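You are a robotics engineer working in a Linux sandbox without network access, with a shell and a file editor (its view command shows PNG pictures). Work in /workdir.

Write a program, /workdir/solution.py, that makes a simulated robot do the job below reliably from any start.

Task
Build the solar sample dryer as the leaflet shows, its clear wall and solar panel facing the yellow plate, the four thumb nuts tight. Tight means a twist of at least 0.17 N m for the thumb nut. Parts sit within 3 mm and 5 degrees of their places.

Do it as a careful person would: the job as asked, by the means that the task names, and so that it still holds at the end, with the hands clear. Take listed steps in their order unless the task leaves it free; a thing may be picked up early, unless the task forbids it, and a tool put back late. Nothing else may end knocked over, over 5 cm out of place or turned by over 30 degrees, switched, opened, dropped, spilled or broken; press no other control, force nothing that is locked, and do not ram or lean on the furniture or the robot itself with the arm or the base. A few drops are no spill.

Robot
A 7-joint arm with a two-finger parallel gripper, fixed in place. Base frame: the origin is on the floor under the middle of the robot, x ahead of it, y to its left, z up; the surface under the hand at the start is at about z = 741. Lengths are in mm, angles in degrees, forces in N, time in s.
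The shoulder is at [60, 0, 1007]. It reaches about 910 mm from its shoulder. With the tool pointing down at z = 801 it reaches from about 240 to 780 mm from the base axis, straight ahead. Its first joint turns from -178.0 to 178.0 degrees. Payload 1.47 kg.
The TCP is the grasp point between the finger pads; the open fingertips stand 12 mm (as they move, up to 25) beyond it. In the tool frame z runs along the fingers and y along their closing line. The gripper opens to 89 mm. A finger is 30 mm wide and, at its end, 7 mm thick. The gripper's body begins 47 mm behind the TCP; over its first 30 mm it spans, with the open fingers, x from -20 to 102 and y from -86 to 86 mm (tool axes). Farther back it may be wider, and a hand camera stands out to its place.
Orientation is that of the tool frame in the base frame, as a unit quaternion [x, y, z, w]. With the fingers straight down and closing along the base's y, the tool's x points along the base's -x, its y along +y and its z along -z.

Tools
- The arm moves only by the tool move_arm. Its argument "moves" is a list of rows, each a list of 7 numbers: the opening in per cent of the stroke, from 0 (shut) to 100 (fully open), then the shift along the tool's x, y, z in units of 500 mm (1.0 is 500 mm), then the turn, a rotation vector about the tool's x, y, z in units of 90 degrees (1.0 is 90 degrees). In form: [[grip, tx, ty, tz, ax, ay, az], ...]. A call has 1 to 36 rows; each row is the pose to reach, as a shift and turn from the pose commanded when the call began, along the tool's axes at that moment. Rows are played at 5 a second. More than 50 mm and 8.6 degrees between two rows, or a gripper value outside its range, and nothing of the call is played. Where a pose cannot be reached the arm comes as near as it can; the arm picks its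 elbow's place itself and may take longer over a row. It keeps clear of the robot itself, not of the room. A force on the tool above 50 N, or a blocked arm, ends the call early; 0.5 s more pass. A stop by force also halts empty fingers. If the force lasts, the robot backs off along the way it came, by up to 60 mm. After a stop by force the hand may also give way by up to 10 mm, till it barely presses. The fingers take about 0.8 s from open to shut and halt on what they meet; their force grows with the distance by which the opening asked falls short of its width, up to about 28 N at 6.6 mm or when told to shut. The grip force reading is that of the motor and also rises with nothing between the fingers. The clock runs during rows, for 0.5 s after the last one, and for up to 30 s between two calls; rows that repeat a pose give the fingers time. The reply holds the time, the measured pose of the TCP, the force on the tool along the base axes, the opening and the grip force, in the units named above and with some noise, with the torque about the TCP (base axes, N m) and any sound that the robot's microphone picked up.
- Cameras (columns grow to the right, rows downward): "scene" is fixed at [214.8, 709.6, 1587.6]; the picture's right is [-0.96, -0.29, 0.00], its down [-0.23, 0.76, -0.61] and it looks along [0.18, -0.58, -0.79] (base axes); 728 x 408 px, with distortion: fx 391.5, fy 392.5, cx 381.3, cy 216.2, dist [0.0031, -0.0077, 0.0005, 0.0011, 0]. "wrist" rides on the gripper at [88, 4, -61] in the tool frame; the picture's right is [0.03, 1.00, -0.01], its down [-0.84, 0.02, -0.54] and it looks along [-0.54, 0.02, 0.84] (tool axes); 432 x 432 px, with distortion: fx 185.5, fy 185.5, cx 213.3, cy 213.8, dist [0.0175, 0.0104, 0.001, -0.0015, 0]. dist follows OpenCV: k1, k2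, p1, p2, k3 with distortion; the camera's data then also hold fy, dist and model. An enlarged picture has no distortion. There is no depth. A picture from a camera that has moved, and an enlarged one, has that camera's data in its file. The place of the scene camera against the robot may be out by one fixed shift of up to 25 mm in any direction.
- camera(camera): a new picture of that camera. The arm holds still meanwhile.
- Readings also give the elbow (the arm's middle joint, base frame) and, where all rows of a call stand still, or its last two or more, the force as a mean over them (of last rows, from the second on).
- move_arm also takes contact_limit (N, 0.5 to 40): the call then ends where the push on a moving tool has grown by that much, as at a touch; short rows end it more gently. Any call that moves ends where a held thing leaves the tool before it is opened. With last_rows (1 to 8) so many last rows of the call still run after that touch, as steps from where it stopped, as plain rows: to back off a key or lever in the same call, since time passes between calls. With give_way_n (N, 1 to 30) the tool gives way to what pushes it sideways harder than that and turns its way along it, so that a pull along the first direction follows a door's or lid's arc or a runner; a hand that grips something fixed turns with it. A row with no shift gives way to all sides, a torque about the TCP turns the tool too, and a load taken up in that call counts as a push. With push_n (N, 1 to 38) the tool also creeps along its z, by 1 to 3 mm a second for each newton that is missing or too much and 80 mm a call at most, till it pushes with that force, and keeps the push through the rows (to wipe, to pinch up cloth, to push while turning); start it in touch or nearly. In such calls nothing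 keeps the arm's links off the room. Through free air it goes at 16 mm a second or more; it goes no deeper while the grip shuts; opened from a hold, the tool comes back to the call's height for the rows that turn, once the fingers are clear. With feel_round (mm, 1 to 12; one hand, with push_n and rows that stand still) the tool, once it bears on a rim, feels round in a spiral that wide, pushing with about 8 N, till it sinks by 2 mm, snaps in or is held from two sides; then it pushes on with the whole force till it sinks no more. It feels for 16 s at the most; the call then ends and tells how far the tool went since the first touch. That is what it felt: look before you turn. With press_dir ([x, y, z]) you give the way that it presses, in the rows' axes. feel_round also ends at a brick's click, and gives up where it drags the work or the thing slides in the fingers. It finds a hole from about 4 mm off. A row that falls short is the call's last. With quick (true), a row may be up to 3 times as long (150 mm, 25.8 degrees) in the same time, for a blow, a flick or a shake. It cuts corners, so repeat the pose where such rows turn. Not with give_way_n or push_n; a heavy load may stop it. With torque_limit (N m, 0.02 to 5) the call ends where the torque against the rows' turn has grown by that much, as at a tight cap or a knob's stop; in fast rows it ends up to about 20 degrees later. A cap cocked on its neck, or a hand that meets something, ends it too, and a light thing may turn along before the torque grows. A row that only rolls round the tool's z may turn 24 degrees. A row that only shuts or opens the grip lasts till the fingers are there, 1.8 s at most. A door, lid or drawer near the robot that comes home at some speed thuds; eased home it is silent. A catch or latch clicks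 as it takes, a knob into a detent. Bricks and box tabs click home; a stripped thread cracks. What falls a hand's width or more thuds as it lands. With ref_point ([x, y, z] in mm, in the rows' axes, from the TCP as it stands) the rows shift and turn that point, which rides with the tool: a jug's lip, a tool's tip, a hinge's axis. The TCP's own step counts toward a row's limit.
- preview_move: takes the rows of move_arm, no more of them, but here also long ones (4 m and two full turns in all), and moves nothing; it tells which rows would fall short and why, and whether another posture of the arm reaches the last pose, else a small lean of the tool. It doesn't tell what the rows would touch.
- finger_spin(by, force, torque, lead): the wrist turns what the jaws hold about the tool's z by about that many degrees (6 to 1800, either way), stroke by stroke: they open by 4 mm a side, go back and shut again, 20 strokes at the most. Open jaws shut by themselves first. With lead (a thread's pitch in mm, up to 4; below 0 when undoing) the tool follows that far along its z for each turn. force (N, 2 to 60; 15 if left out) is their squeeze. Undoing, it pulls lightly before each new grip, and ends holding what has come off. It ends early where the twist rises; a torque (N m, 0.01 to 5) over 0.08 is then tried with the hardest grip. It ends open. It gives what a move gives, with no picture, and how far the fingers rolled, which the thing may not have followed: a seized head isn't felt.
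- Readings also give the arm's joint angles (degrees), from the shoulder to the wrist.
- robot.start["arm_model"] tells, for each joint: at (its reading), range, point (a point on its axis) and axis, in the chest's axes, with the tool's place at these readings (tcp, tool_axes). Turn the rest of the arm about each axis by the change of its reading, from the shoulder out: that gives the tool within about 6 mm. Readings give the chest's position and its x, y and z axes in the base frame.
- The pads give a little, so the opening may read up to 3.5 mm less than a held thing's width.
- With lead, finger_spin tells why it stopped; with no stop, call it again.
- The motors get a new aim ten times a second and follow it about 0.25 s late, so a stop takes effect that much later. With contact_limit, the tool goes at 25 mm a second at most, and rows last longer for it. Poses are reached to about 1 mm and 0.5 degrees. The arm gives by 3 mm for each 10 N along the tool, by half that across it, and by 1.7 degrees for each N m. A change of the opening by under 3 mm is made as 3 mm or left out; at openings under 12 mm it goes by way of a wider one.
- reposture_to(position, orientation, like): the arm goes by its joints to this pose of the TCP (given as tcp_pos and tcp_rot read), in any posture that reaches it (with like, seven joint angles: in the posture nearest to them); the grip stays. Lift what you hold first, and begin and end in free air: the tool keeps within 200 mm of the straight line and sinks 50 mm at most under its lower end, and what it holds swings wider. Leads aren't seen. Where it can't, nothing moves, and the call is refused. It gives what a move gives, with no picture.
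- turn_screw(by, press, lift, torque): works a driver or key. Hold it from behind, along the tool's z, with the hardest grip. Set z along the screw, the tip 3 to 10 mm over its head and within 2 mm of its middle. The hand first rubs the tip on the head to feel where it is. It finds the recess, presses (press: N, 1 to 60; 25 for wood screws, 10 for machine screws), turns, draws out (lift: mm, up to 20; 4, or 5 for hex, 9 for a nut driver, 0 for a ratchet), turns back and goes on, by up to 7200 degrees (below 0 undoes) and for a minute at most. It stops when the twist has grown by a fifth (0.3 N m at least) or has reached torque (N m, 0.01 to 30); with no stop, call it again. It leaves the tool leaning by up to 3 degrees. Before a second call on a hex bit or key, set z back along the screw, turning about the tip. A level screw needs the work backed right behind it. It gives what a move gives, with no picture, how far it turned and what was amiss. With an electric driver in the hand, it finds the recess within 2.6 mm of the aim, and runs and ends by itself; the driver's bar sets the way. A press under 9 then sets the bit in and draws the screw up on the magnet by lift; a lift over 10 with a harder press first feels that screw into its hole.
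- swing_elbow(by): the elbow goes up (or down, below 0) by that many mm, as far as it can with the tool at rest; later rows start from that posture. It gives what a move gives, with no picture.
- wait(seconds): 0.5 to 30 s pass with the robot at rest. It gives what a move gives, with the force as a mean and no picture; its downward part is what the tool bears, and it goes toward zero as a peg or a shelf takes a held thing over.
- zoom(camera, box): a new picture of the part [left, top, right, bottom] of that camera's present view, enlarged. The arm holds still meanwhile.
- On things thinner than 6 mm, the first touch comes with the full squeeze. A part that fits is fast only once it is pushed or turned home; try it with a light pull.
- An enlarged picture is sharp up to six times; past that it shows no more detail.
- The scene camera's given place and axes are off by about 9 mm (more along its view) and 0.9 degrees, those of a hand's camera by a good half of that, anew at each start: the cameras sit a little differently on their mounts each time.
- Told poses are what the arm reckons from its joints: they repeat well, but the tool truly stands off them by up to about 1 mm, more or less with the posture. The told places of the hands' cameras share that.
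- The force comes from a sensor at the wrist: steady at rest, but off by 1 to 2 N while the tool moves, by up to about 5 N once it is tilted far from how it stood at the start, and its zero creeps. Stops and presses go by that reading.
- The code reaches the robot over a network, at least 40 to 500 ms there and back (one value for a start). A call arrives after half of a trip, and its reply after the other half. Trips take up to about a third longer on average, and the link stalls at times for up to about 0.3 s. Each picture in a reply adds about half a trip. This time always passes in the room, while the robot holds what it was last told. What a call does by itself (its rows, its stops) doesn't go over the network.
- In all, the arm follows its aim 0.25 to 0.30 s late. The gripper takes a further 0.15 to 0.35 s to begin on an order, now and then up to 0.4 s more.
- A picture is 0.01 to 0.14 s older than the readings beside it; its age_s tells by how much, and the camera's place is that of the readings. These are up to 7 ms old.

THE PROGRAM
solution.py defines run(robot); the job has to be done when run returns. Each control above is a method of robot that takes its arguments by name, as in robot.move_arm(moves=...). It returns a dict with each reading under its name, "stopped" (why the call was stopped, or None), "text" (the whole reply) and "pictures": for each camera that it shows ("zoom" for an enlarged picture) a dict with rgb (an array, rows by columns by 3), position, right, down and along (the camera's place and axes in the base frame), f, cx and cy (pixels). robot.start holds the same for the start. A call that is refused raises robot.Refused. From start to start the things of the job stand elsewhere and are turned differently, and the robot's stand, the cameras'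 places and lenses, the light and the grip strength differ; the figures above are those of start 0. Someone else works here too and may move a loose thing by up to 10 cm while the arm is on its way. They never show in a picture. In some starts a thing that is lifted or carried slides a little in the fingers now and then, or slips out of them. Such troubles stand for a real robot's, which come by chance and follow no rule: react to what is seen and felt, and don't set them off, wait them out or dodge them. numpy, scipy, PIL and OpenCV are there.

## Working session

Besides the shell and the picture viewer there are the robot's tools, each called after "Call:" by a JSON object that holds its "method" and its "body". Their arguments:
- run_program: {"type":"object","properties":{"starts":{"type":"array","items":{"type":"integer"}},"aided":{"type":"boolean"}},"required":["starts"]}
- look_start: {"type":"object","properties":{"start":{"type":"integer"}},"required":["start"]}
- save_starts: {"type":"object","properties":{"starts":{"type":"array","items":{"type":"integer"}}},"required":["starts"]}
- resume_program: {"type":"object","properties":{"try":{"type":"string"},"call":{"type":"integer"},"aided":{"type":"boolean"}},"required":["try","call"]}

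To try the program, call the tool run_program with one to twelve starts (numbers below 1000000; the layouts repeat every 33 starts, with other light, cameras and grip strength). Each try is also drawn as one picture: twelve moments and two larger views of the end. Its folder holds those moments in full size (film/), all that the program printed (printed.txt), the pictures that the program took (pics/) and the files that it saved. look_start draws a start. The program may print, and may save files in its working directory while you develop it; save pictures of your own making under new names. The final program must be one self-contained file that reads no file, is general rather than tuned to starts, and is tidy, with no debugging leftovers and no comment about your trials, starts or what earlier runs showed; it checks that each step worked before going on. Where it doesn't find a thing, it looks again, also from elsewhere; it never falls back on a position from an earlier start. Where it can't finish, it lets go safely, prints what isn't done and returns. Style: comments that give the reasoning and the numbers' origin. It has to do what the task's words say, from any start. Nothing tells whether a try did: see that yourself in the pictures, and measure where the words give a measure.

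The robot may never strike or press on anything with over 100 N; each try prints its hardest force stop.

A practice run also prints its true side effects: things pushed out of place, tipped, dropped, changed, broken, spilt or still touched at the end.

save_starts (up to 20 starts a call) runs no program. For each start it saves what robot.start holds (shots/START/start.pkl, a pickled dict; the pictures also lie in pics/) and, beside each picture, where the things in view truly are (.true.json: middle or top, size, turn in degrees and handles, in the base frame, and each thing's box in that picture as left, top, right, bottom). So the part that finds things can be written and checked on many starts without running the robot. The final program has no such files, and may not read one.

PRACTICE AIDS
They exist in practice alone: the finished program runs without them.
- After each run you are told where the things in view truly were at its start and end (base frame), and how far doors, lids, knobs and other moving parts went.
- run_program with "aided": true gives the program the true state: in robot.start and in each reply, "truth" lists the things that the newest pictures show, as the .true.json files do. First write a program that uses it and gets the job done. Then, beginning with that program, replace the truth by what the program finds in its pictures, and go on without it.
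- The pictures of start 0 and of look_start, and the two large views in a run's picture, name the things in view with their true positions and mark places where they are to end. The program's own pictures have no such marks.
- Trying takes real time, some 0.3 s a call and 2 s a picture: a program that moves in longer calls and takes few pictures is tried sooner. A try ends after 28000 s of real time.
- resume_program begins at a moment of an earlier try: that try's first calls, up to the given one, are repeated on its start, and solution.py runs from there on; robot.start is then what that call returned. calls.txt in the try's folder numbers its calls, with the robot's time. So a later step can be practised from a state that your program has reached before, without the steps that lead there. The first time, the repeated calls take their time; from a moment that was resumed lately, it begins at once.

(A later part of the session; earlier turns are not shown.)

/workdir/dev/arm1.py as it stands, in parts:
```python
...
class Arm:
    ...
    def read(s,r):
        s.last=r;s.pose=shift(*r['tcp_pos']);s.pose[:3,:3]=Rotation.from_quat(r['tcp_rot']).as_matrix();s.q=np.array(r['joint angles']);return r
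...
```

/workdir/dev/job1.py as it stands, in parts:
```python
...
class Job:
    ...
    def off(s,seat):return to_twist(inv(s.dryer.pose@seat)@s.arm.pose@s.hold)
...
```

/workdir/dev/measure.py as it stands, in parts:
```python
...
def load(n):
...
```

```bash
cd /workdir && cat src/e_arm.py src/f_world.py src/g_find.py src/h_plan.py
```

```text
# ---------------------------------------------------------------------------------------------
# Moving the arm and taking pictures
# ---------------------------------------------------------------------------------------------

ROW_UNITS = np.array([500, 500, 500, 90, 90, 90])


def straight(start, goal, step=40.0):
    """Poses along a straight line, a row apart, without the start."""
    six = to_twist(inv(start) @ goal)
    count = int(max(np.linalg.norm(six[:3]) / step, np.linalg.norm(six[3:]) / 7.5)) + 1
    return [start @ from_twist(six * k / count) for k in range(1, count + 1)]


def round_robot(start, goal):
    """Poses along a way that sweeps round the robot, a row apart, without the start."""
    a, b = to_polar(start), to_polar(goal)
    probes = [from_polar(a + (b - a) * k / 8) for k in range(9)]
    count = int(8 * np.max(np.array([gap(p, q) for p, q in zip(probes, probes[1:])]) / [42, 7.5])) + 1
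    return [from_polar(a + (b - a) * k / count) for k in range(1, count + 1)]


class Arm:
    """Rows count from the commanded pose, which no reading gives, so it is tracked as `aim`."""

    def __init__(self, robot):
        self.robot = robot
        self.note(robot.start)
        self.aim, self.opening = self.pose, STROKE

    def note(self, reply):
        self.reply = reply
        self.pose = shift(*reply["tcp_pos"])
        self.pose[:3, :3] = Rotation.from_quat(reply["tcp_rot"]).as_matrix()
        self.joints, self.elbow = np.array(reply["joint angles"]), np.array(reply["elbow"])
        self.force = np.array(reply.get("mean force") or reply["contact_force"])
        self.torque, self.width = np.array(reply["ft_torque"]), reply["gripper_width"]
        return reply

    def play(self, poses, **options):
        """Plays poses as rows, and tells whether the hand got to the last one."""
        for first in range(0, len(poses), 20):  # keeps a call's turn well under half a turn
            part = poses[first:first + 20]
            rows = [[100 * self.opening / STROKE, *to_twist(inv(self.aim) @ p) / ROW_UNITS] for p in part]
            reply = self.note(self.robot.move_arm(moves=np.array(rows).tolist(), **options))
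            if reply["stopped"] or max(np.divide(gap(part[-1], self.pose), (8, 3))) > 1:
                if "as much as was asked" not in (reply["stopped"] or ""): log("stopped", reply["stopped"], np.round(gap(part[-1], self.pose), 1), self.force, "" if reply["stopped"] else reply["text"])  #DBG
                # The command is left as far along the rows as the hand got.
                way = [p for a, b in zip([self.aim] + part, part) if gap(a, self.pose)[0] < 60
                       for p in [a] + straight(a, b, 0.3)]
                self.aim = min(way, key=lambda p: sum(gap(p, self.pose)), default=self.pose)
                if sum(gap(self.aim, self.pose)) > 3:
                    self.aim = self.pose
                return False
            self.aim = part[-1]
        return True

    def line(self, goal, step=40.0, **options):
        return self.play(straight(self.aim, goal, step), **options)

    def rest(self, rows=2):
        self.play([self.aim] * rows)

    def set_opening(self, opening):
        self.opening = float(np.clip(opening, 0, STROKE))
        self.rest(3)

    def reposture(self, goal):
        """Goes to the pose with the elbow up, the posture that posture() reckons with."""
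        self.note(self.robot.reposture_to(
            position=goal[:3, 3].tolist(), like=posture(goal)[0].tolist(),
            orientation=Rotation.from_matrix(goal[:3, :3]).as_quat().tolist()))
        self.aim = goal if gap(goal, self.pose)[0] < 2 else self.pose

    def link_boxes(self):
        """Generous boxes round the links, to tell what they hide from the scene camera."""
        flange = apply(self.pose, [0, 0, -WRIST_BEHIND])
        boxes = []
        for a, b in ((SHOULDER - 300 * UP, SHOULDER), (SHOULDER, self.elbow), (self.elbow, flange)):
            frame = shift(*a) @ turn(*unit(np.cross(UP, b - a)) * angle_between(UP, b - a))
            boxes.append(box(130, 130, (-60, np.linalg.norm(b - a) + 50), frame))
        return boxes


class Cameras:
    def __init__(self, robot, arm):
        self.robot, self.arm = robot, arm
        self.lenses = robot.start["pictures"]
        self.mounts = [inv(arm.pose) @ camera_pose(self.lenses["wrist"])]
        self.mount = self.mounts[0]
        self.correction = {"wrist": np.eye(4), "scene": np.eye(4)}

    def hand(self, opening):
        return hand_boxes(opening, self.mount @ self.correction["wrist"])

    def view(self, camera, points, margin=0.0):
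        """An enlarged picture that holds the points, and `margin` mm round them, as far as it can."""
        lens, arm = self.lenses[camera], self.arm
        pose = arm.pose @ self.mount if camera == "wrist" else camera_pose(lens)
        local = apply(inv(pose @ self.correction[camera]), np.atleast_2d(points))
        depth, size = np.maximum(local[:, 2:], 20), np.array(lens["rgb"].shape[1::-1])
        low = np.clip([lens["cx"], lens["cy"]] + lens["f"] * ((local[:, :2] - margin) / depth).min(0), 0, size)
        high = np.clip([lens["cx"], lens["cy"]] + lens["f"] * ((local[:, :2] + margin) / depth).max(0), 0, size)
        half = size / 2 * np.clip(((high - low) / size).max(), 1 / 6, 0.99)  # sharp up to six times
        middle = np.clip((low + high) / 2, half + 0.1, size - half - 0.1)
        reply = self.robot.zoom(camera=camera, box=np.r_[middle - half, middle + half].tolist())
        note_truth(reply)  #DBG
        picture, tool = reply["pictures"]["zoom"], arm.pose
        if camera == "wrist":
            # The camera's pose is told with more digits than the tool's; rounding averages out.
            self.mounts.append(inv(arm.pose) @ camera_pose(picture))
            first = self.mounts[0]
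            self.mount = first @ from_twist(np.mean([to_twist(inv(first) @ m) for m in self.mounts[:40]], 0))
            tool = arm.pose = camera_pose(picture) @ inv(self.mount)
        robot = placed(tool, self.hand(arm.width)) + (arm.link_boxes() if camera == "scene" else [])
        # The scene camera sees the hand's true place, which is up to a millimetre off the told one.
        return View(picture, self.correction[camera], robot, 0.15 if camera == "wrist" else 0.7)
# ---------------------------------------------------------------------------------------------
# What stands where
# ---------------------------------------------------------------------------------------------

class Thing:
    def __init__(self, name, shape, pose):
        self.name, self.shape, self.pose = name, shape, pose

    @property
    def boxes(self):
        return placed(self.pose, self.shape.boxes)

    @property
    def skin(self):
        return apply(self.pose, self.shape.skin)

    @property
    def middle(self):
        return apply(self.pose, self.shape.middle)


class Body:
    """What moves with the tool, in the tool's axes: the hand and perhaps a part."""

    def __init__(self, boxes):
        self.boxes, self.skin = boxes, skin(boxes, 16)


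class World:
    AMPLE = 30.0  # more room than this is never asked for

    def __init__(self):
        self.things = []
        self.set_sizes(0.96, ROUGH_BENCH)

    def set_sizes(self, scale, bench):
        self.scale, self.bench, self.shapes = scale, bench, make_shapes(scale)

    def named(self, *names):
        return [thing for thing in self.things if thing.name in names]

    def round_about(self, thing):
        """The boxes of the other things that are near enough to hide some of this one."""
        return [b for other in self.things if other is not thing
                and np.linalg.norm(other.middle - thing.middle) < other.shape.radius + thing.shape.radius + 80
                for b in other.boxes]

    def room(self, body, pose, things):
        """The least distance of the body at that pose from the bench and those things."""
        points = apply(pose, body.skin)
        room = min(self.AMPLE, points[:, 2].min() - self.bench)
        for thing in things:
            shape, local = thing.shape, apply(inv(thing.pose), points)
            near = local[(np.abs(local - shape.middle) < shape.size / 2 + max(room, 0) + 10).all(1)]
            if len(near):
                room = min(room, distances(near, shape.boxes).min(),
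                           distances(apply(inv(pose) @ thing.pose, shape.skin), body.boxes).min())
        return room

    def refit(self, thing, views, reach=0.0, swing=0.0, spread=(2, 2, 0.4, 0.1, 0.1, 2)):
        """Fits a standing thing anew, searching `reach` mm and `swing` degrees round its pose.

        Returns the pose and the share of its edges that were found.
        """
        others, frame, pose = self.round_about(thing), shift(*thing.middle), thing.pose
        if reach:
            step = max(1.2, reach / 12)
            turns = ticks(swing, np.degrees(step / np.hypot(*thing.shape.size[:2] / 2)))
            poses = variations(pose, frame, ticks(reach, step), ticks(reach, step), [0], [0], [0], turns)
            pose = best_of(thing.shape, views, poses, pose, others, step)
        x, share = fit_edges(thing.shape, views, lambda x, _: frame @ from_twist(x) @ inv(frame) @ pose,
                             spread, others)
        return frame @ from_twist(x) @ inv(frame) @ pose, share
# ---------------------------------------------------------------------------------------------
# Finding things: each straight edge in a picture suggests poses, and the rest of the shape's
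# edges vote on them
# ---------------------------------------------------------------------------------------------

class Sought:
    """A shape, prepared for trying many poses quickly."""

    LOOKS = unit([d for d in itertools.product(range(-2, 3), repeat=3) if max(map(abs, d)) == 2])

    def __init__(self, name, shape):
        self.shape, self.rests = shape, rests(name, shape)
        self.edges = shape.edges[np.random.default_rng(0).permutation(len(shape.edges))[:160]].astype(np.float32)
        self.shown = np.array([~hidden(self.edges[:, :3], shape.middle + 400 * look, shape.boxes)
                               for look in self.LOOKS])
        self.symmetries = symmetries(name, shape)
        self.sides, covered = [], np.zeros((0, 2, 3))
        for side in [*shape.sides, *shape.sides[:, ::-1]]:
            telling = np.linalg.norm(side[1] - side[0]) > (25 if shape.radius > 58 else 5)
            if telling and not (np.abs(covered - side).max((1, 2)) < 0.5).any():
                self.sides.append(side)
                covered = np.r_[covered, [apply(s, side) for s in self.symmetries]]

    def votes(self, poses, views, count):
        """A rough score for each pose, from `count` of the edge points."""
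        total, weight = np.zeros(len(poses)), np.full(len(poses), 0.2 * count)
        middles = poses[:, :3, :3] @ self.shape.middle + poses[:, :3, 3]
        for view in views:
            spare = self.shape.radius * view.f / 600
            near = np.flatnonzero((np.abs(view.project(middles) - view.size / 2) < view.size / 2 + spare).all(1))
            for some in np.array_split(near, len(near) // 3000 + 1) if len(near) else []:
                looks = np.einsum("nij,ni->nj", poses[some, :3, :3], view.eye - middles[some])
                seen = (inv(view.pose) @ poses[some]).astype(np.float32)
                turns = seen[:, :3, :3].transpose(0, 2, 1)
                match, length = view.match(self.edges[:count, :3] @ turns + seen[:, None, :3, 3],
                                           self.edges[:count, 3:] @ turns, view.coarse_code)
                length = length * self.shown[(looks @ self.LOOKS.T).argmax(1), :count]
                total[some] += (match * length).sum(1)
                weight[some] += length.sum(1)
        return total / weight

    def best(self, poses, views, count, keep):
        return poses[np.argsort(-self.votes(poses, views, count))[:keep]]

    def resting_on(self, floor, view, strokes):
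        """Poses, at rest on a floor of that height, that put a side of the shape on a stroke."""
        rays, poses = np.r_[strokes, strokes[:, ::-1]], [np.zeros((0, 4, 4))]
        rays = rays[(rays[..., 2] < -0.2).all(1)]
        for rest, side in itertools.product(self.rests, self.sides):
            a, b = apply(rest, side)
            if hidden(side.mean(0)[None], apply(inv(rest), [0, 0, 900]), self.shape.boxes)[0]:
                continue
            ends = view.eye + rays * ((floor + np.array([a[2], b[2]]) - view.eye[2]) / rays[..., 2])[..., None]
            run = (ends[:, 1] - ends[:, 0]) * [1, 1, 0]
            full = np.hypot(*(b - a)[:2])
            short = full - np.linalg.norm(run, axis=1)
            # A piece of a level side will do, if it begins at the side's end.
            fits = (short > -2.5) & (short < (0.62 * full if abs(a[2] - b[2]) < 1 else 5))
            starts = ends[fits, 0] - unit(run[fits]) * np.minimum(short[fits, None] / 2, 1.2)
            yaws = heading(run[fits].T) - heading(b - a)
            poses.append(from_twists(starts, yaws[:, None] * UP) @ shift(*-a) @ rest)
        return np.concatenate(poses)

    def along(self, start, end):
        """Poses, at any slant, that put a side of the shape on this line in space."""
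        poses = [np.zeros((0, 4, 4))]
        for (p, q), (a, b) in itertools.product([(start, end), (end, start)], self.sides):
            short = np.linalg.norm(b - a) - np.linalg.norm(q - p)
            if -3 < short < 0.62 * np.linalg.norm(b - a):
                way = unit(q - p)
                lever = np.linalg.norm(np.cross(self.edges[:, :3] - a, unit(b - a)), axis=1).max()
                rolls = np.arange(0, 360, np.clip(np.degrees(4 / lever), 2.5, 12))
                poses.append(from_twists(p - way * min(short / 2, 1.2), rolls[:, None] * way)
                             @ turn_onto(b - a, way) @ shift(*-a))
        return np.concatenate(poses)

    def distinct(self, poses, count):
        """The first so many of the poses that differ by more than the shape's symmetries."""
        corners = self.shape.middle + CORNERS[[0, 3, 5, 6]] * self.shape.size / 2
        kept, marks = [], np.zeros((0, 4, 3))
        for pose in poses:
            if not (np.linalg.norm(marks - apply(pose, corners), axis=2).max(1) < 7).any():
                kept.append(pose)
                marks = np.r_[marks, [apply(pose @ s, corners) for s in self.symmetries]]
                if len(kept) == count:
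                    break
        return kept
# ---------------------------------------------------------------------------------------------
# Choosing grasps
# ---------------------------------------------------------------------------------------------

class Grasp:
    """A tool pose in a part's axes, across `width`, with the pads' lowest corner at `floor`."""

    def __init__(self, width, floor, yaw, lean, frame=np.eye(4)):
        pad = 10.0  # from the fingertips to the point of the pads that lies on the part's axis
        height = floor + pad * np.cos(np.radians(lean)) + 15 * abs(np.sin(np.radians(lean)))
        self.tool = frame @ pointing_down([0, 0, height], yaw, lean) @ shift(z=pad - fingertip(width))
        self.width, self.opening = width, min(width + 15, STROKE)
        self.cost = (lean / 35)**2


FOUR_WAYS, TWO_WAYS = (0, 90, 180, 270), (0, 180)


def grasps_of(name, scale):
    width, floor, yaws = {
        "post": (23.9, 67, FOUR_WAYS),
        "wall": (3.9, 60, TWO_WAYS),
        "screen": (11.8, 12, TWO_WAYS),  # by its handle
        "roof": (52.2, 7.5, FOUR_WAYS),  # by the fan's frame
        "nut": (24.4, 3.5, range(0, 360, 20)),
        "fan": (43.8, 16, FOUR_WAYS),  # above the rim of the frame that it goes into
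        "mast": (12, 48, FOUR_WAYS),
        "panel": (55.9, -13, TWO_WAYS),
    }[name.split()[-1]]
    frame = scaled(PANEL_FACE, scale) if name == "panel" else np.eye(4)
    return [Grasp(width * scale, floor * scale, yaw, lean, frame)
            for yaw in yaws for lean in (0, 10, 20, 30, 40, 50, -10, -20, -30, -40)]
```

```bash
cd /workdir && cat dev/job1.py dev/debug.py dev/off.py tools/build.py tools/calls.py /tmp/t.py dev/collect.py; ls runs data shots | head -100
```

```text
STEPS = ([("post", shift(x, y, POCKET_FLOOR), ROD_TOP - POCKET_FLOOR) for x, y in RODS]
         + [("black wall", shift(0, 65, DECK), WALL_HEIGHT)]
         + [("louvred wall", shift(x, 0, DECK) @ turn(z=90), WALL_HEIGHT) for x in (-85, 85)]
         + [("screen", shift(z=z), EAVES - z) for z in (DECK, DECK + SCREEN_HEIGHT)]
         + [("clear wall", shift(0, -65, DECK), WALL_HEIGHT), ("roof", shift(z=EAVES), ROD_TOP - EAVES)]
         + [("nut", shift(x, y, ROOF_TOP), ROD_TOP - ROOF_TOP) for x, y in RODS]
         + [("fan", shift(z=ROOF_TOP), 14), ("mast", shift(0, MAST_Y, ROOF_TOP), 20),
            ("panel", shift(0, MAST_Y, ROOF_TOP + MAST_LENGTH - PANEL_BORE), PANEL_BORE)])
NAMES={'grooved post':'post','drying screen':'screen','dryer roof':'roof','dryer fan':'fan','square mast':'mast','solar panel':'panel','thumb nut':'nut','dryer base':'base'}
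from scipy.optimize import least_squares
class Job:
    def __init__(s, robot):
        s.robot=robot;s.arm=Arm(robot);s.cams=Cameras(robot,s.arm);s.world=World();s.held=None;_S['job']=s;note_truth(robot.start)
    def camera_at(s,point,yaw,lean):
        pose=pointing_down([0,0,0],yaw,lean);return shift(*point-apply(pose,s.cams.mount[:3,3]))@pose
    def body(s):
        return Body(s.cams.hand(max(s.arm.width,s.arm.opening))+(placed(s.hold,s.held.shape.boxes) if s.held else []))
    def eased(s,pose,height):
        six=to_polar(pose)
        if height<=six[2]:return pose
        six[2]=height
        while strain(from_polar(six))>max(0.8,strain(pose)) and abs(six[1]-500)>15:six[1]-=10*np.sign(six[1]-500)
        return from_polar(six)
    def travel(s,goal):
        body=s.body();things=[t for t in s.world.things if t is not s.held];start=s.arm.aim
        need=min(25,s.world.room(body,start,things),s.world.room(body,goal,things))-2
        for height in np.arange(min(start[2,3],goal[2,3]),s.world.bench+460,35):
            a,b=s.eased(start,height),s.eased(goal,height);way=round_robot(a,b)
            if all(s.world.room(body,p,things)>need for p in way):break
        if not s.arm.play(straight(start,a)+way+straight(b,goal)+[goal]):raise Trouble('way blocked')
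        g=gap(goal,s.arm.pose)
        if g[0]>1.2 or g[1]>.5:log('travel off',np.round(g,2),s.arm.joints,posture(goal)[0])
    def calibrate(s,base):
        w=s.world;b=base.pose[:3,3]+20*UP;az=bearing_of(b)[0];V=[]
        for yaw,lean,off,h in ((0,25,0,340),(-80,20,0,330),(-130,0,90,300),(0,0,70,300),(0,20,-90,330),(80,20,0,330),(130,0,90,300),(30,25,0,430)):
            s.travel(s.camera_at(b+apply(turn(z=az+yaw),[off,0,h]),az+yaw,lean));V.append(s.cams.view('wrist',base.skin,25));V[-1].doubt=.3
        P,sh=base.pose,base.shape;own=[]
        for v in V:
            Q=best_of(sh,[v],variations(P,P,ticks(16,2),ticks(16,2),ticks(12,4),[0],[0],ticks(1.5,1.5)),P,[],2)
            x,q=fit_edges(sh,[v],lambda x,_:Q@from_twist(x),[3,3,5,1,1,1],[],(3,2,1,1));own.append(Q@from_twist(x))
        pts=CORNERS*[85,65,50]+[0,0,60];sp=np.array([5,5,5,.6,.6,.6,10,10,10,5,.04])
        def place(x,v):return v.pose@inv(from_twist(x[:6]))@inv(v.pose)@P@shift(*x[6:9])@turn(z=x[9])@np.diag([1+x[10]]*3+[1])
        x0=least_squares(lambda x:np.r_[np.concatenate([(v.project(apply(place(x,v),pts))-v.project(apply(Q,pts))).ravel() for v,Q in zip(V,own)]),x/sp],np.zeros(11),loss='soft_l1').x
        x,q=fit_edges(sh,V,lambda x,v:place(x0+x,v),sp,[]);x=x+x0
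        base.pose=P@shift(*x[6:9])@turn(z=x[9]);w.set_sizes(w.scale*(1+x[10]),base.pose[2,3]);base.shape=w.shapes['base'];s.cams.correction['wrist']=from_twist(x[:6])
        log('cal',x,q,w.scale,w.bench)
        s.travel(from_polar([-60,450,1080,0,0,0]))
        v=s.cams.view('scene',base.skin,50);v.doubt=.01;B=base.pose;sh=base.shape
        G=v.pose.copy();G[:3,3]=B[:3,3]
        Q=best_of(sh,[v],variations(B,G,ticks(50,2),ticks(50,2),ticks(20,20),[0],[0],[0]),B,[],2);G[:3,3]=Q[:3,3]
        x,q=fit_edges(sh,[v],lambda x,_:G@from_twist(x)@inv(G)@Q,[5,5,15,1,1,1],[],(3,2,1.5,1,.7,.5));Q=G@from_twist(x)@inv(G)@Q
        s.cams.correction['scene']=inv(v.pose)@B@inv(Q)@v.pose;log('scene',q)
    def from_truth(s,t):
        n=NAMES.get(t['name'],t['name']);return Thing(n,s.world.shapes[n],shift(*t['centre'][:2],t['foot_top_z'][0]+s.dz)@turn(z=t['yaw']))
    def survey(s):
        w=s.world;pitch=angle_between(s.cams.mount[:3,2],UP);az0=to_polar(s.arm.pose)[0]
        s.arm.reposture(s.camera_at(at_bearing(az0,480,1160),az0,pitch-10))
        for az in (75,45,15,-15,-45):
            s.travel(s.camera_at(at_bearing(az,500,1180),az,pitch-10));s.cams.view('wrist',at_bearing(az,500,741),400)
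        t=[t for t in _S['truth'] if t['name']=='dryer base'][0];s.dz=0;w.set_sizes(t['size'][0]/210,t['foot_top_z'][0])
        s.dryer=s.from_truth(t);w.things=[s.dryer];s.calibrate(s.dryer);s.dz=w.bench-t['foot_top_z'][0]
        w.things+=[s.from_truth(t) for t in _S['truth'] if t['name']!='dryer base']
        log([t.name for t in w.things])
    def cost(s,pose,grasp,things):
        st=max(strain(pose),strain(raised(pose,40)))
        if st>=1:return np.inf
        room=s.world.room(s.bodies[round(grasp.opening)],raised(pose,3),things)
        return np.inf if room<2.5 else st**2+(to_polar(pose)[5]/200)**2+(4/room)**2
    def plan(s,thing,seat):
        G=grasps_of(thing.name,s.world.scale);s.bodies={round(G[0].opening):Body(s.cams.hand(G[0].opening))};best=(np.inf,)
        rest=[t for t in s.world.things if t is not thing]
        for g in sorted(G,key=lambda g:g.cost):
            if g.cost>best[0]:break
            c=g.cost+s.cost(thing.pose@g.tool,g,s.world.things)
            if c>=best[0]:continue
            for S in [S for S in symmetries(thing.name,thing.shape) if S[2,2]>0]:
                c2=c+s.cost(s.dryer.pose@seat@S@g.tool,g,rest)
                if c2<best[0]:best=(c2,g,seat@S)
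        if len(best)<2:raise Trouble('no plan')
        log('plan',thing.name,best[0],to_polar(thing.pose@best[1].tool),to_polar(s.dryer.pose@best[2]@best[1].tool));return best[1:]
    def pick(s,thing,g):
        a,w=s.arm,s.world;a.opening=g.opening
        for h in (110,45):
            s.travel(raised(thing.pose@g.tool,h));V=[s.cams.view('wrist',thing.skin,15)]
            wall='wall' in thing.name
            if wall:V.append(s.cams.view('scene',thing.skin,15))
            pose,q=w.refit(thing,V,6,6,(2,2,.4,2 if wall else .1,.1,2));log('look',h,to_twist(inv(thing.pose)@pose),q);thing.pose=pose
        show('pick '+thing.name,V,[thing])
        if q<.25:raise Trouble('gone')
        if not a.line(thing.pose@g.tool,contact_limit=6):raise Trouble('touched')
        a.set_opening(0);a.rest(2);log('width',a.width,g.width,a.reply['grip_force'],a.force,to_twist(inv(a.aim)@a.pose))
        s.hold=inv(g.tool);d=(inv(a.pose)@thing.pose)[:3,3]-s.hold[:3,3];s.hold=shift(d[0],0,d[2])@s.hold if not wall else s.hold;s.held=thing
        a.play(straight(a.aim,raised(a.aim,30),10)+straight(raised(a.aim,30),raised(a.aim,70),20));log('lifted',a.width,a.force)
    def sight(s,tag):
        a,w,t=s.arm,s.world,s.held;t.pose=a.pose@s.hold
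        pts=np.r_[t.skin,s.dryer.skin[np.linalg.norm(s.dryer.skin[:,:2]-t.middle[:2],axis=1)<t.shape.radius+40]]
        V=[s.cams.view(c,pts,10) for c in('wrist','scene')];t.pose=a.pose@s.hold
        x,q=fit_edges(t.shape,V,lambda x,_:a.pose@shift(z=15)@from_twist(x)@shift(z=-15)@s.hold,[1,.3,1,.3,1.5,.3],w.round_about(t));log('hold',x,q)
        s.hold=shift(z=15)@from_twist(x)@shift(z=-15)@s.hold;t.pose=a.pose@s.hold
        pose,q=w.refit(s.dryer,V,spread=(1,1,.3,.05,.05,.5));log('dryer',to_twist(inv(s.dryer.pose)@pose),q);s.dryer.pose=pose
        show(tag+' '+t.name,V,[t,s.dryer])
    def off(s,seat):return to_twist(inv(s.dryer.pose@seat)@s.arm.pose@s.hold)
    def insert(s,seat,entry):
        a=s.arm
        def at(h,x=0,y=0):return s.dryer.pose@seat@shift(x,y,h)@inv(s.hold)
        s.travel(at(entry+28));s.sight('over')
        a.line(at(entry+4),contact_limit=4);log('entry',s.off(seat),a.force)
        post=s.held.name=='post'
        for k in range(8):
            h=s.off(seat)[2];hs=[]
            while h>-2:
                h-=max(1.2,min([30]+[h-g-3 for g in (entry,5*post,0) if h>g-2]));hs.append(h)
            a.play([at(h) for h in hs],contact_limit=3.5);o=s.off(seat);log('down',o,a.force,a.torque)
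            if o[2]<(2.2 if s.held.name!='nut' else entry-1.5):break
            r=.9+.2*k;T=at(o[2]-1.2)
            a.play([T@(turn(.8*r*np.cos(t),.8*r*np.sin(t)) if post else shift(r*np.cos(t),r*np.sin(t))) for t in np.arange(9)*np.pi/4]+[T]);log('rubbed',a.force)
        else:raise Trouble('stuck')
    def step(s,name,seat,entry):
        a,w=s.arm,s.world;seat=scaled(seat,w.scale);entry*=w.scale
        if not w.named(name):return log('none',name)
        t=w.named(name)[0];g,seat=s.plan(t,seat);s.pick(t,g);s.insert(seat,entry);log('joints',a.joints,posture(a.pose)[0])
        if name=='nut':
            for k in range(4):
                r=a.note(s.robot.finger_spin(by=1800,force=15,torque=.22,lead=1));log(r['text'][300:],r['ft_torque'],s.off(seat),[k for k in r])
                if r['stopped']:break
            a.aim=a.pose
        a.set_opening(g.opening);s.held=None;t.pose=s.dryer.pose@seat
        a.line(raised(a.aim,entry+30 if name=='screen' else 60),20)
        V=[s.cams.view(c,np.r_[t.skin,s.dryer.skin],10) for c in('wrist','scene')]
        pose,q=w.refit(s.dryer,V,spread=(1,1,.3,.05,.05,.5));log('dryer',to_twist(inv(s.dryer.pose)@pose),q);s.dryer.pose=pose;t.pose=s.dryer.pose@seat
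        pose,q=w.refit(t,V,spread=(1,1,2,.5,.5,2));log('sits',to_twist(inv(t.pose)@pose),q);t.pose=pose;show('sits '+name,V,[t,s.dryer])
        w.things.remove(t);s.dryer.shape=s.dryer.shape.joined(t.shape,inv(s.dryer.pose)@t.pose)
def run(robot):
    j=Job(Recorder(robot))
    try:
        j.survey()
        for st in STEPS:j.step(*st)
    except Trouble as e:log('trouble',e)
    print(' '*3000)
np.set_printoptions(precision=2, suppress=True, linewidth=200)
import pickle, time as _time
_S = {'n': 0, 'job': None, 'truth': []}
def log(*a):
    j = _S['job']
    print('%6.1f' % (j.arm.reply['time'] if j else 0), *[round(float(x), 2) if isinstance(x, (float, np.floating)) else x for x in a])
def note_truth(r):
    for t in r.get('truth', []):
        _S['truth'] = [u for u in _S['truth'] if u['name'] != t['name'] or np.linalg.norm(np.subtract(u['centre'], t['centre'])) > 15] + [t]
def show(tag, views, items):
    for v in views:
        im = cv2.resize(v.rgb[..., ::-1], None, fx=2, fy=2, interpolation=cv2.INTER_CUBIC)
        im = (255 * (im / 255) ** .75).astype(np.uint8)
        for k, t in enumerate(items):
            oth = [b for u in items if u is not t for b in u.boxes]
            for p in v.edges(t.shape, t.pose, oth)[1]:
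                cv2.circle(im, tuple(np.rint(((p + .5) * 2 - .5) * 16).astype(int)), 14, [(0, 0, 255), (0, 255, 0), (255, 0, 255)][k % 3], -1, cv2.LINE_AA, 4)
        _S['n'] += 1
        cv2.imwrite('d%03d_%s.jpg' % (_S['n'], tag.replace(' ', '_')), im)
class Recorder:
    """Keeps every call and reply so that a run can be replayed offline."""
    def __init__(s, robot):
        s.robot, s.start, s.Refused = robot, robot.start, robot.Refused
        s.f = open('calls.pkl', 'wb'); pickle.dump(('start', {}, dict(robot.start)), s.f)
    def __getattr__(s, name):
        def call(**kw):
            try: r = getattr(s.robot, name)(**kw)
            except s.Refused as e:
                pickle.dump((name, kw, str(e)), s.f); raise
            pickle.dump((name, kw, dict(r)), s.f); s.f.flush(); return r
        return call
import glob,sys,pickle,time
sys.path.insert(0,'tools')
from mont import mont
from calls import calls
exec(compile(''.join(open(f).read() for f in sorted(glob.glob('src/*.py'))+['dev/debug.py']),'all','exec'))
NAMES={'grooved post':'post','drying screen':'screen','dryer roof':'roof','dryer fan':'fan','square mast':'mast','solar panel':'panel','thumb nut':'nut','dryer base':'base'}
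"""build.py [final] [extra files]: concatenates src/*.py into solution.py; 'final' strips #DBG lines."""
import sys,glob
args=sys.argv[1:];final='final' in args;extra=[a for a in args if a!='final']
files=sorted(glob.glob('src/*.py'))+([] if final else ['dev/debug.py'])+extra
t=''.join(open(f).read().rstrip('\n')+'\n\n\n' for f in files).rstrip('\n')+'\n'
if final:t=''.join(l for l in t.splitlines(True) if '#DBG' not in l)
compile(t,'solution.py','exec');open('solution.py','w').write(t);print(len(t.splitlines()),'lines')
import pickle
def calls(d):
    f=open(d+'/calls.pkl','rb');o=[]
    while True:
        try:o.append(pickle.load(f))
        except Exception:return o
exec(open('dev/off.py').read())
cal=pickle.load(open('data/cal.pkl','rb'))
for n in map(int,sys.argv[1:]):
    out,truth,mount=pickle.load(open(f'data/{n}.pkl','rb'));C,B,s=cal[n]
    w=World();w.set_sizes(s,B[2,3]);w.things=[Thing('base',w.shapes['base'],B)]
    V=[View(p,C,placed(T,hand_boxes(wd,mount@C)),.5) for tag,p,T,wd in out if tag=='survey']
    print(n,np.mean([len(v.strokes) for v in V]))
    for name,cnt in (('leaflet',1),('rack',1),('roof',1),('screen',2),('holder',1),('panel',1),('post',4),('fan',1),('nut',4),('mast',1)):
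        t0=time.time();S=Sought(name,w.shapes[name])
        P=np.concatenate([S.best(S.resting_on(w.bench+6*(name=='mast'),v,v.strokes),[v],60,100) for v in V]);t1=time.time()
        R=[]
        for p in S.distinct(S.best(P,V,160,600),cnt*3+4):
            t=Thing(name,w.shapes[name],p);U=[v for v in V if v.shows(t.skin[::7]).any()]
            fr=shift(*t.middle);x,q=fit_edges(t.shape,U,lambda x,_:fr@from_twist(x)@inv(fr)@p,[3,3,1,1,1,3],w.round_about(t),(3,2,1));t.pose=fr@from_twist(x)@inv(fr)@p
            R.append((*agreement(t.shape,t.pose,U,w.round_about(t)),q,t))
        R.sort(key=lambda r:-r[0]*r[1]/(r[1]+.25));o=[];k=0
        for a,si,q,t in R:
            if name!='leaflet' and w.room(t.shape,t.pose,w.things)<-3:continue
            d=min([np.linalg.norm(t.middle-u['centre']) for u in truth if NAMES.get(u['name'])==name],default=-1)
            o.append('%s%.2f/%.1f/%.2f d%.0f t%.0f'%('| '*(k==cnt),a,si,q,d,angle_between(t.pose[:3,2],UP)));k+=1
            if k<=cnt:w.things.append(t)
            else:break
        print(' ',name,'%.0f+%.0fs'%(t1-t0,time.time()-t1),*o)
import pickle
def run(robot):
    a=Arm(robot);w=robot.start['pictures']['wrist'];mount=inv(a.pose)@campose(w);f=w['f']
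    out=[];truth={}
    def note(r):
        for t in r.get('truth',[]):truth[(t['name'],tuple(t['centre']))]=t
    note(robot.start)
    def zoom(tag,pt,half):
        c=apply(inv(a.pose@mount),pt);u=w['cx']+f*c[0]/c[2];v=w['cy']+f*c[1]/c[2];h=min(215,max(36,f*half))
        u=np.clip(u,h,432-h);v=np.clip(v,h,432-h)
        r=robot.zoom(camera='wrist',box=[float(x) for x in(u-h,v-h,u+h,v+h)]);note(r);out.append((tag,r['pictures']['zoom'],a.pose.copy(),a.last['gripper_width']))
    def cam_at(pt,yaw,lean):
        T=pointing_down([0,0,0],yaw,lean);T[:3,3]=np.array(pt)-T[:3,:3]@mount[:3,3];return T
    def ring(az,r,z):return [60+r*np.cos(np.radians(az)),r*np.sin(np.radians(az)),z]
    pitch=angle_between(mount[:3,2],UP)
    az0=polar(a.pose)[0]
    a.rep(cam_at(ring(az0,480,1160),az0,pitch-10))
    for az in (75,45,15,-15):
        a.travel(cam_at(ring(az,500,1180),az,pitch-10));zoom('wide',ring(az,500,741),0.75)
    T={t['name']:t for t in truth.values()}
    b=np.array(T['dryer base']['centre']);b[2]=760;az=heading(b-SHOULDER)
    for yaw,lean,off,h in ((0,25,0,340),(-80,20,0,330),(-130,0,90,300),(0,0,70,300),(0,20,-90,330),(80,20,0,330),(130,0,90,300),(30,25,0,430)):
        a.travel(cam_at(b+turn(z=az+yaw)[:3,:3]@[off,0,h],az+yaw,lean));zoom('cal',b+[0,0,20],165/h)
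    for az in np.arange(105,-66,-21.25):
        a.travel(cam_at(ring(az,400,1150),az,-5));zoom('survey',ring(az,385,741),0.62)
    for az in np.arange(-65,106,13):
        a.travel(cam_at(ring(az,650,1190),az,pitch-10));zoom('survey',ring(az,660,741),0.53)
    sc=robot.start['pictures']['scene']
    def szoom(tag,pt,half):
        c=apply(inv(campose(sc)),pt);u=sc['cx']+sc['f']*c[0]/c[2];v=sc['cy']+sc['f']*c[1]/c[2];h=max(34,sc['f']*half/c[2]);v=np.clip(v,h,408-h);u=np.clip(u,h,728-h)
        r=robot.zoom(camera='scene',box=[float(x) for x in(u-h,v-h,u+h,v+h)]);out.append((tag,r['pictures']['zoom'],a.pose.copy(),89))
    szoom('sbase',b+[0,0,40],170);szoom('spanel',T['solar panel']['centre'],80)
    bench=T['black wall']['yaw'];bench=wrap(bench+90,180)
    szoom('sleaf',b+turn(z=bench)[:3,:3]@[300,0,120],260)
    for n in ('solar panel','square mast','dryer roof','dryer fan','grooved post','thumb nut','black wall','drying screen'):
        p=np.array(T[n]['centre']);az=heading(p-SHOULDER);r=np.linalg.norm((p-SHOULDER)[:2]);size=np.linalg.norm(T[n]['size'])/2+25
        if n=='black wall':p=p-50*turn(z=bench)[:3,0];size=130
        if n=='square mast':size=120
        for da in(-60,60):
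            c=np.array(ring(az+np.degrees(da/r),np.clip(r-30,400,690),1040))
            a.travel(cam_at(c,az,np.interp(r,[400,600,700,860],[-5,20,25,50])));zoom(n,p,size/np.linalg.norm(c-p))
    a.travel(from_polar([20,420,1050,0,0,0]))
    for g in (100,60,30,5):
        a.grip=g;a.play([a.aim]*4)
        r=robot.zoom(camera='wrist',box=[16,32,416,432]);out.append(('fingers',r['pictures']['zoom'],a.pose.copy(),a.last['gripper_width']))
    pickle.dump((out,list(truth.values()),mount),open('data.pkl','wb'))
    print(' '*3000)
data:
0.pkl
1.pkl
10.pkl
102.pkl
108.pkl
15.pkl
16.pkl
2.pkl
4.pkl
6.pkl
7.pkl
8.pkl
cal.pkl

runs:
002_start0
003_start0
004_start0
004_start16
004_start4
004_start8
005_start0
005_start8
006_start0
007_start1
007_start10
007_start15
007_start16
007_start2
007_start4
007_start6
007_start7
007_start8
008_start2
008_start8
009_start0
010_start1
010_start10
010_start12
010_start13
010_start5
010_start6
011_start12
012_start12
013_start0
014_start0
015_start0
016_start0

shots:
0
1
10
11
12
13
14
15
16
17
18
19
2
3
4
5
6
7
8
9
```

View /workdir/start0/pics/000_scene.png

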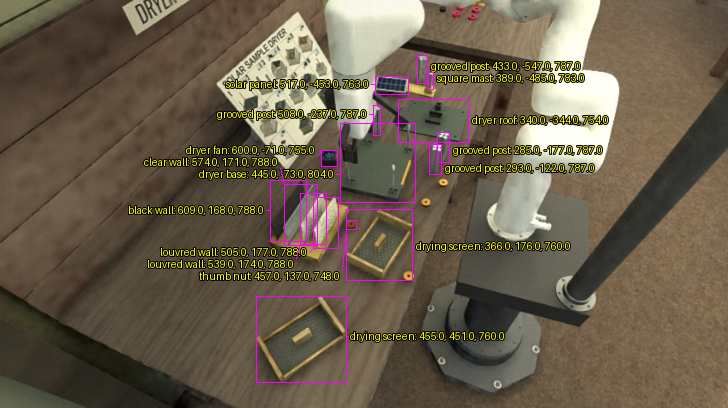

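```bash
cd /workdir && cat tools/mont.py && cat > /tmp/a.py <<'E'
exec(open('dev/off.py').read())
out,truth,mount=pickle.load(open('data/0.pkl','rb'))
for tag,p,T,wd in out:
    if tag=='sleaf':
        cv2.imwrite('v/leaf0.png',cv2.resize(p['rgb'][...,::-1],None,fx=2,fy=2,interpolation=cv2.INTER_CUBIC));print(p['rgb'].shape)
ims=[p['rgb'][...,::-1] for tag,p,T,wd in out if tag=='survey']
print(len(ims),ims[0].shape)
ims=[cv2.resize(i,(288,288),interpolation=cv2.INTER_AREA) for i in ims]+[np.zeros((288,288,3),np.uint8)]*3
cv2.imwrite('v/survey0.jpg',np.vstack([np.hstack(ims[i:i+6]) for i in range(0,24,6)]))
for t in truth:print({k:v for k,v in t.items() if k!='box'})
E
python /tmp/a.py; ls v | head -80
```

```text
import sys,cv2,numpy as np
def mont(ims,cols,out,scale=1,labels=None):
    ims=[cv2.imread(i) if isinstance(i,str) else i for i in ims]
    ims=[cv2.resize(i,None,fx=scale,fy=scale,interpolation=cv2.INTER_CUBIC if scale>1 else cv2.INTER_AREA) for i in ims]
    h=max(i.shape[0] for i in ims);w=max(i.shape[1] for i in ims)
    rows=(len(ims)+cols-1)//cols
    M=np.zeros((rows*h,cols*w,3),np.uint8)
    for k,i in enumerate(ims):
        if i.ndim==2:i=cv2.cvtColor(i,cv2.COLOR_GRAY2BGR)
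        M[k//cols*h:k//cols*h+i.shape[0],k%cols*w:k%cols*w+i.shape[1]]=i
        if labels: cv2.putText(M,str(labels[k]),(k%cols*w+3,k//cols*h+14),0,0.45,(0,255,255),1)
    cv2.imwrite(out,M)
if __name__=='__main__':
    fs=sys.argv[4:]
    mont(fs,int(sys.argv[2]),sys.argv[1],float(sys.argv[3]),[f.split('/')[-1][:-4] for f in fs])
(409, 728, 3)
23 (432, 432, 3)
{'name': 'dryer base', 'centre': [445.0, -73.0, 804.0], 'size': [203.0, 164.0, 125.0], 'yaw': -90.0, 'tilt': 0, 'foot_top_z': [741.0, 866.0]}
{'name': 'grooved post', 'centre': [285.0, -177.0, 787.0], 'size': [23.0, 23.0, 92.0], 'yaw': 171.0, 'tilt': 0, 'foot_top_z': [741.0, 833.0]}
{'name': 'grooved post', 'centre': [433.0, -547.0, 787.0], 'size': [23.0, 23.0, 92.0], 'yaw': 27.0, 'tilt': 0, 'foot_top_z': [741.0, 833.0]}
{'name': 'grooved post', 'centre': [508.0, -237.0, 787.0], 'size': [23.0, 23.0, 92.0], 'yaw': 141.0, 'tilt': 0, 'foot_top_z': [741.0, 833.0]}
{'name': 'grooved post', 'centre': [293.0, -122.0, 787.0], 'size': [23.0, 23.0, 92.0], 'yaw': -175.0, 'tilt': 0, 'foot_top_z': [741.0, 833.0]}
{'name': 'louvred wall', 'centre': [505.0, 177.0, 788.0], 'size': [110.0, 4.0, 85.0], 'yaw': -95.0, 'tilt': 0, 'foot_top_z': [745.0, 830.0]}
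{'name': 'louvred wall', 'centre': [539.0, 174.0, 788.0], 'size': [110.0, 4.0, 85.0], 'yaw': -95.0, 'tilt': 0, 'foot_top_z': [745.0, 830.0]}
{'name': 'clear wall', 'centre': [574.0, 171.0, 788.0], 'size': [149.0, 4.0, 85.0], 'yaw': -95.0, 'tilt': 0, 'foot_top_z': [745.0, 830.0]}
{'name': 'black wall', 'centre': [609.0, 168.0, 788.0], 'size': [149.0, 4.0, 85.0], 'yaw': -95.0, 'tilt': 0, 'foot_top_z': [745.0, 830.0]}
{'name': 'drying screen', 'centre': [366.0, 176.0, 760.0], 'size': [157.0, 99.0, 37.0], 'yaw': -103.0, 'tilt': 0, 'foot_top_z': [741.0, 778.0]}
{'name': 'drying screen', 'centre': [455.0, 451.0, 760.0], 'size': [157.0, 99.0, 37.0], 'yaw': -126.0, 'tilt': 0, 'foot_top_z': [741.0, 778.0]}
{'name': 'dryer roof', 'centre': [340.0, -344.0, 754.0], 'size': [197.0, 159.0, 25.0], 'yaw': 179.0, 'tilt': 0, 'foot_top_z': [741.0, 767.0]}
{'name': 'dryer fan', 'centre': [600.0, -71.0, 755.0], 'size': [43.0, 43.0, 27.0], 'yaw': -162.0, 'tilt': 0, 'foot_top_z': [741.0, 768.0]}
{'name': 'square mast', 'centre': [389.0, -485.0, 783.0], 'size': [12.0, 12.0, 73.0], 'yaw': -95.0, 'tilt': 0, 'foot_top_z': [747.0, 820.0]}
{'name': 'solar panel', 'centre': [517.0, -453.0, 763.0], 'size': [106.0, 53.0, 44.0], 'yaw': -174.0, 'tilt': 0, 'foot_top_z': [741.0, 785.0]}
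{'name': 'thumb nut', 'centre': [457.0, 137.0, 748.0], 'size': [24.0, 24.0, 14.0], 'yaw': 68.0, 'tilt': 0, 'foot_top_z': [741.0, 755.0]}
a.png
b.png
c.png
leaf0.png
survey0.jpg
```

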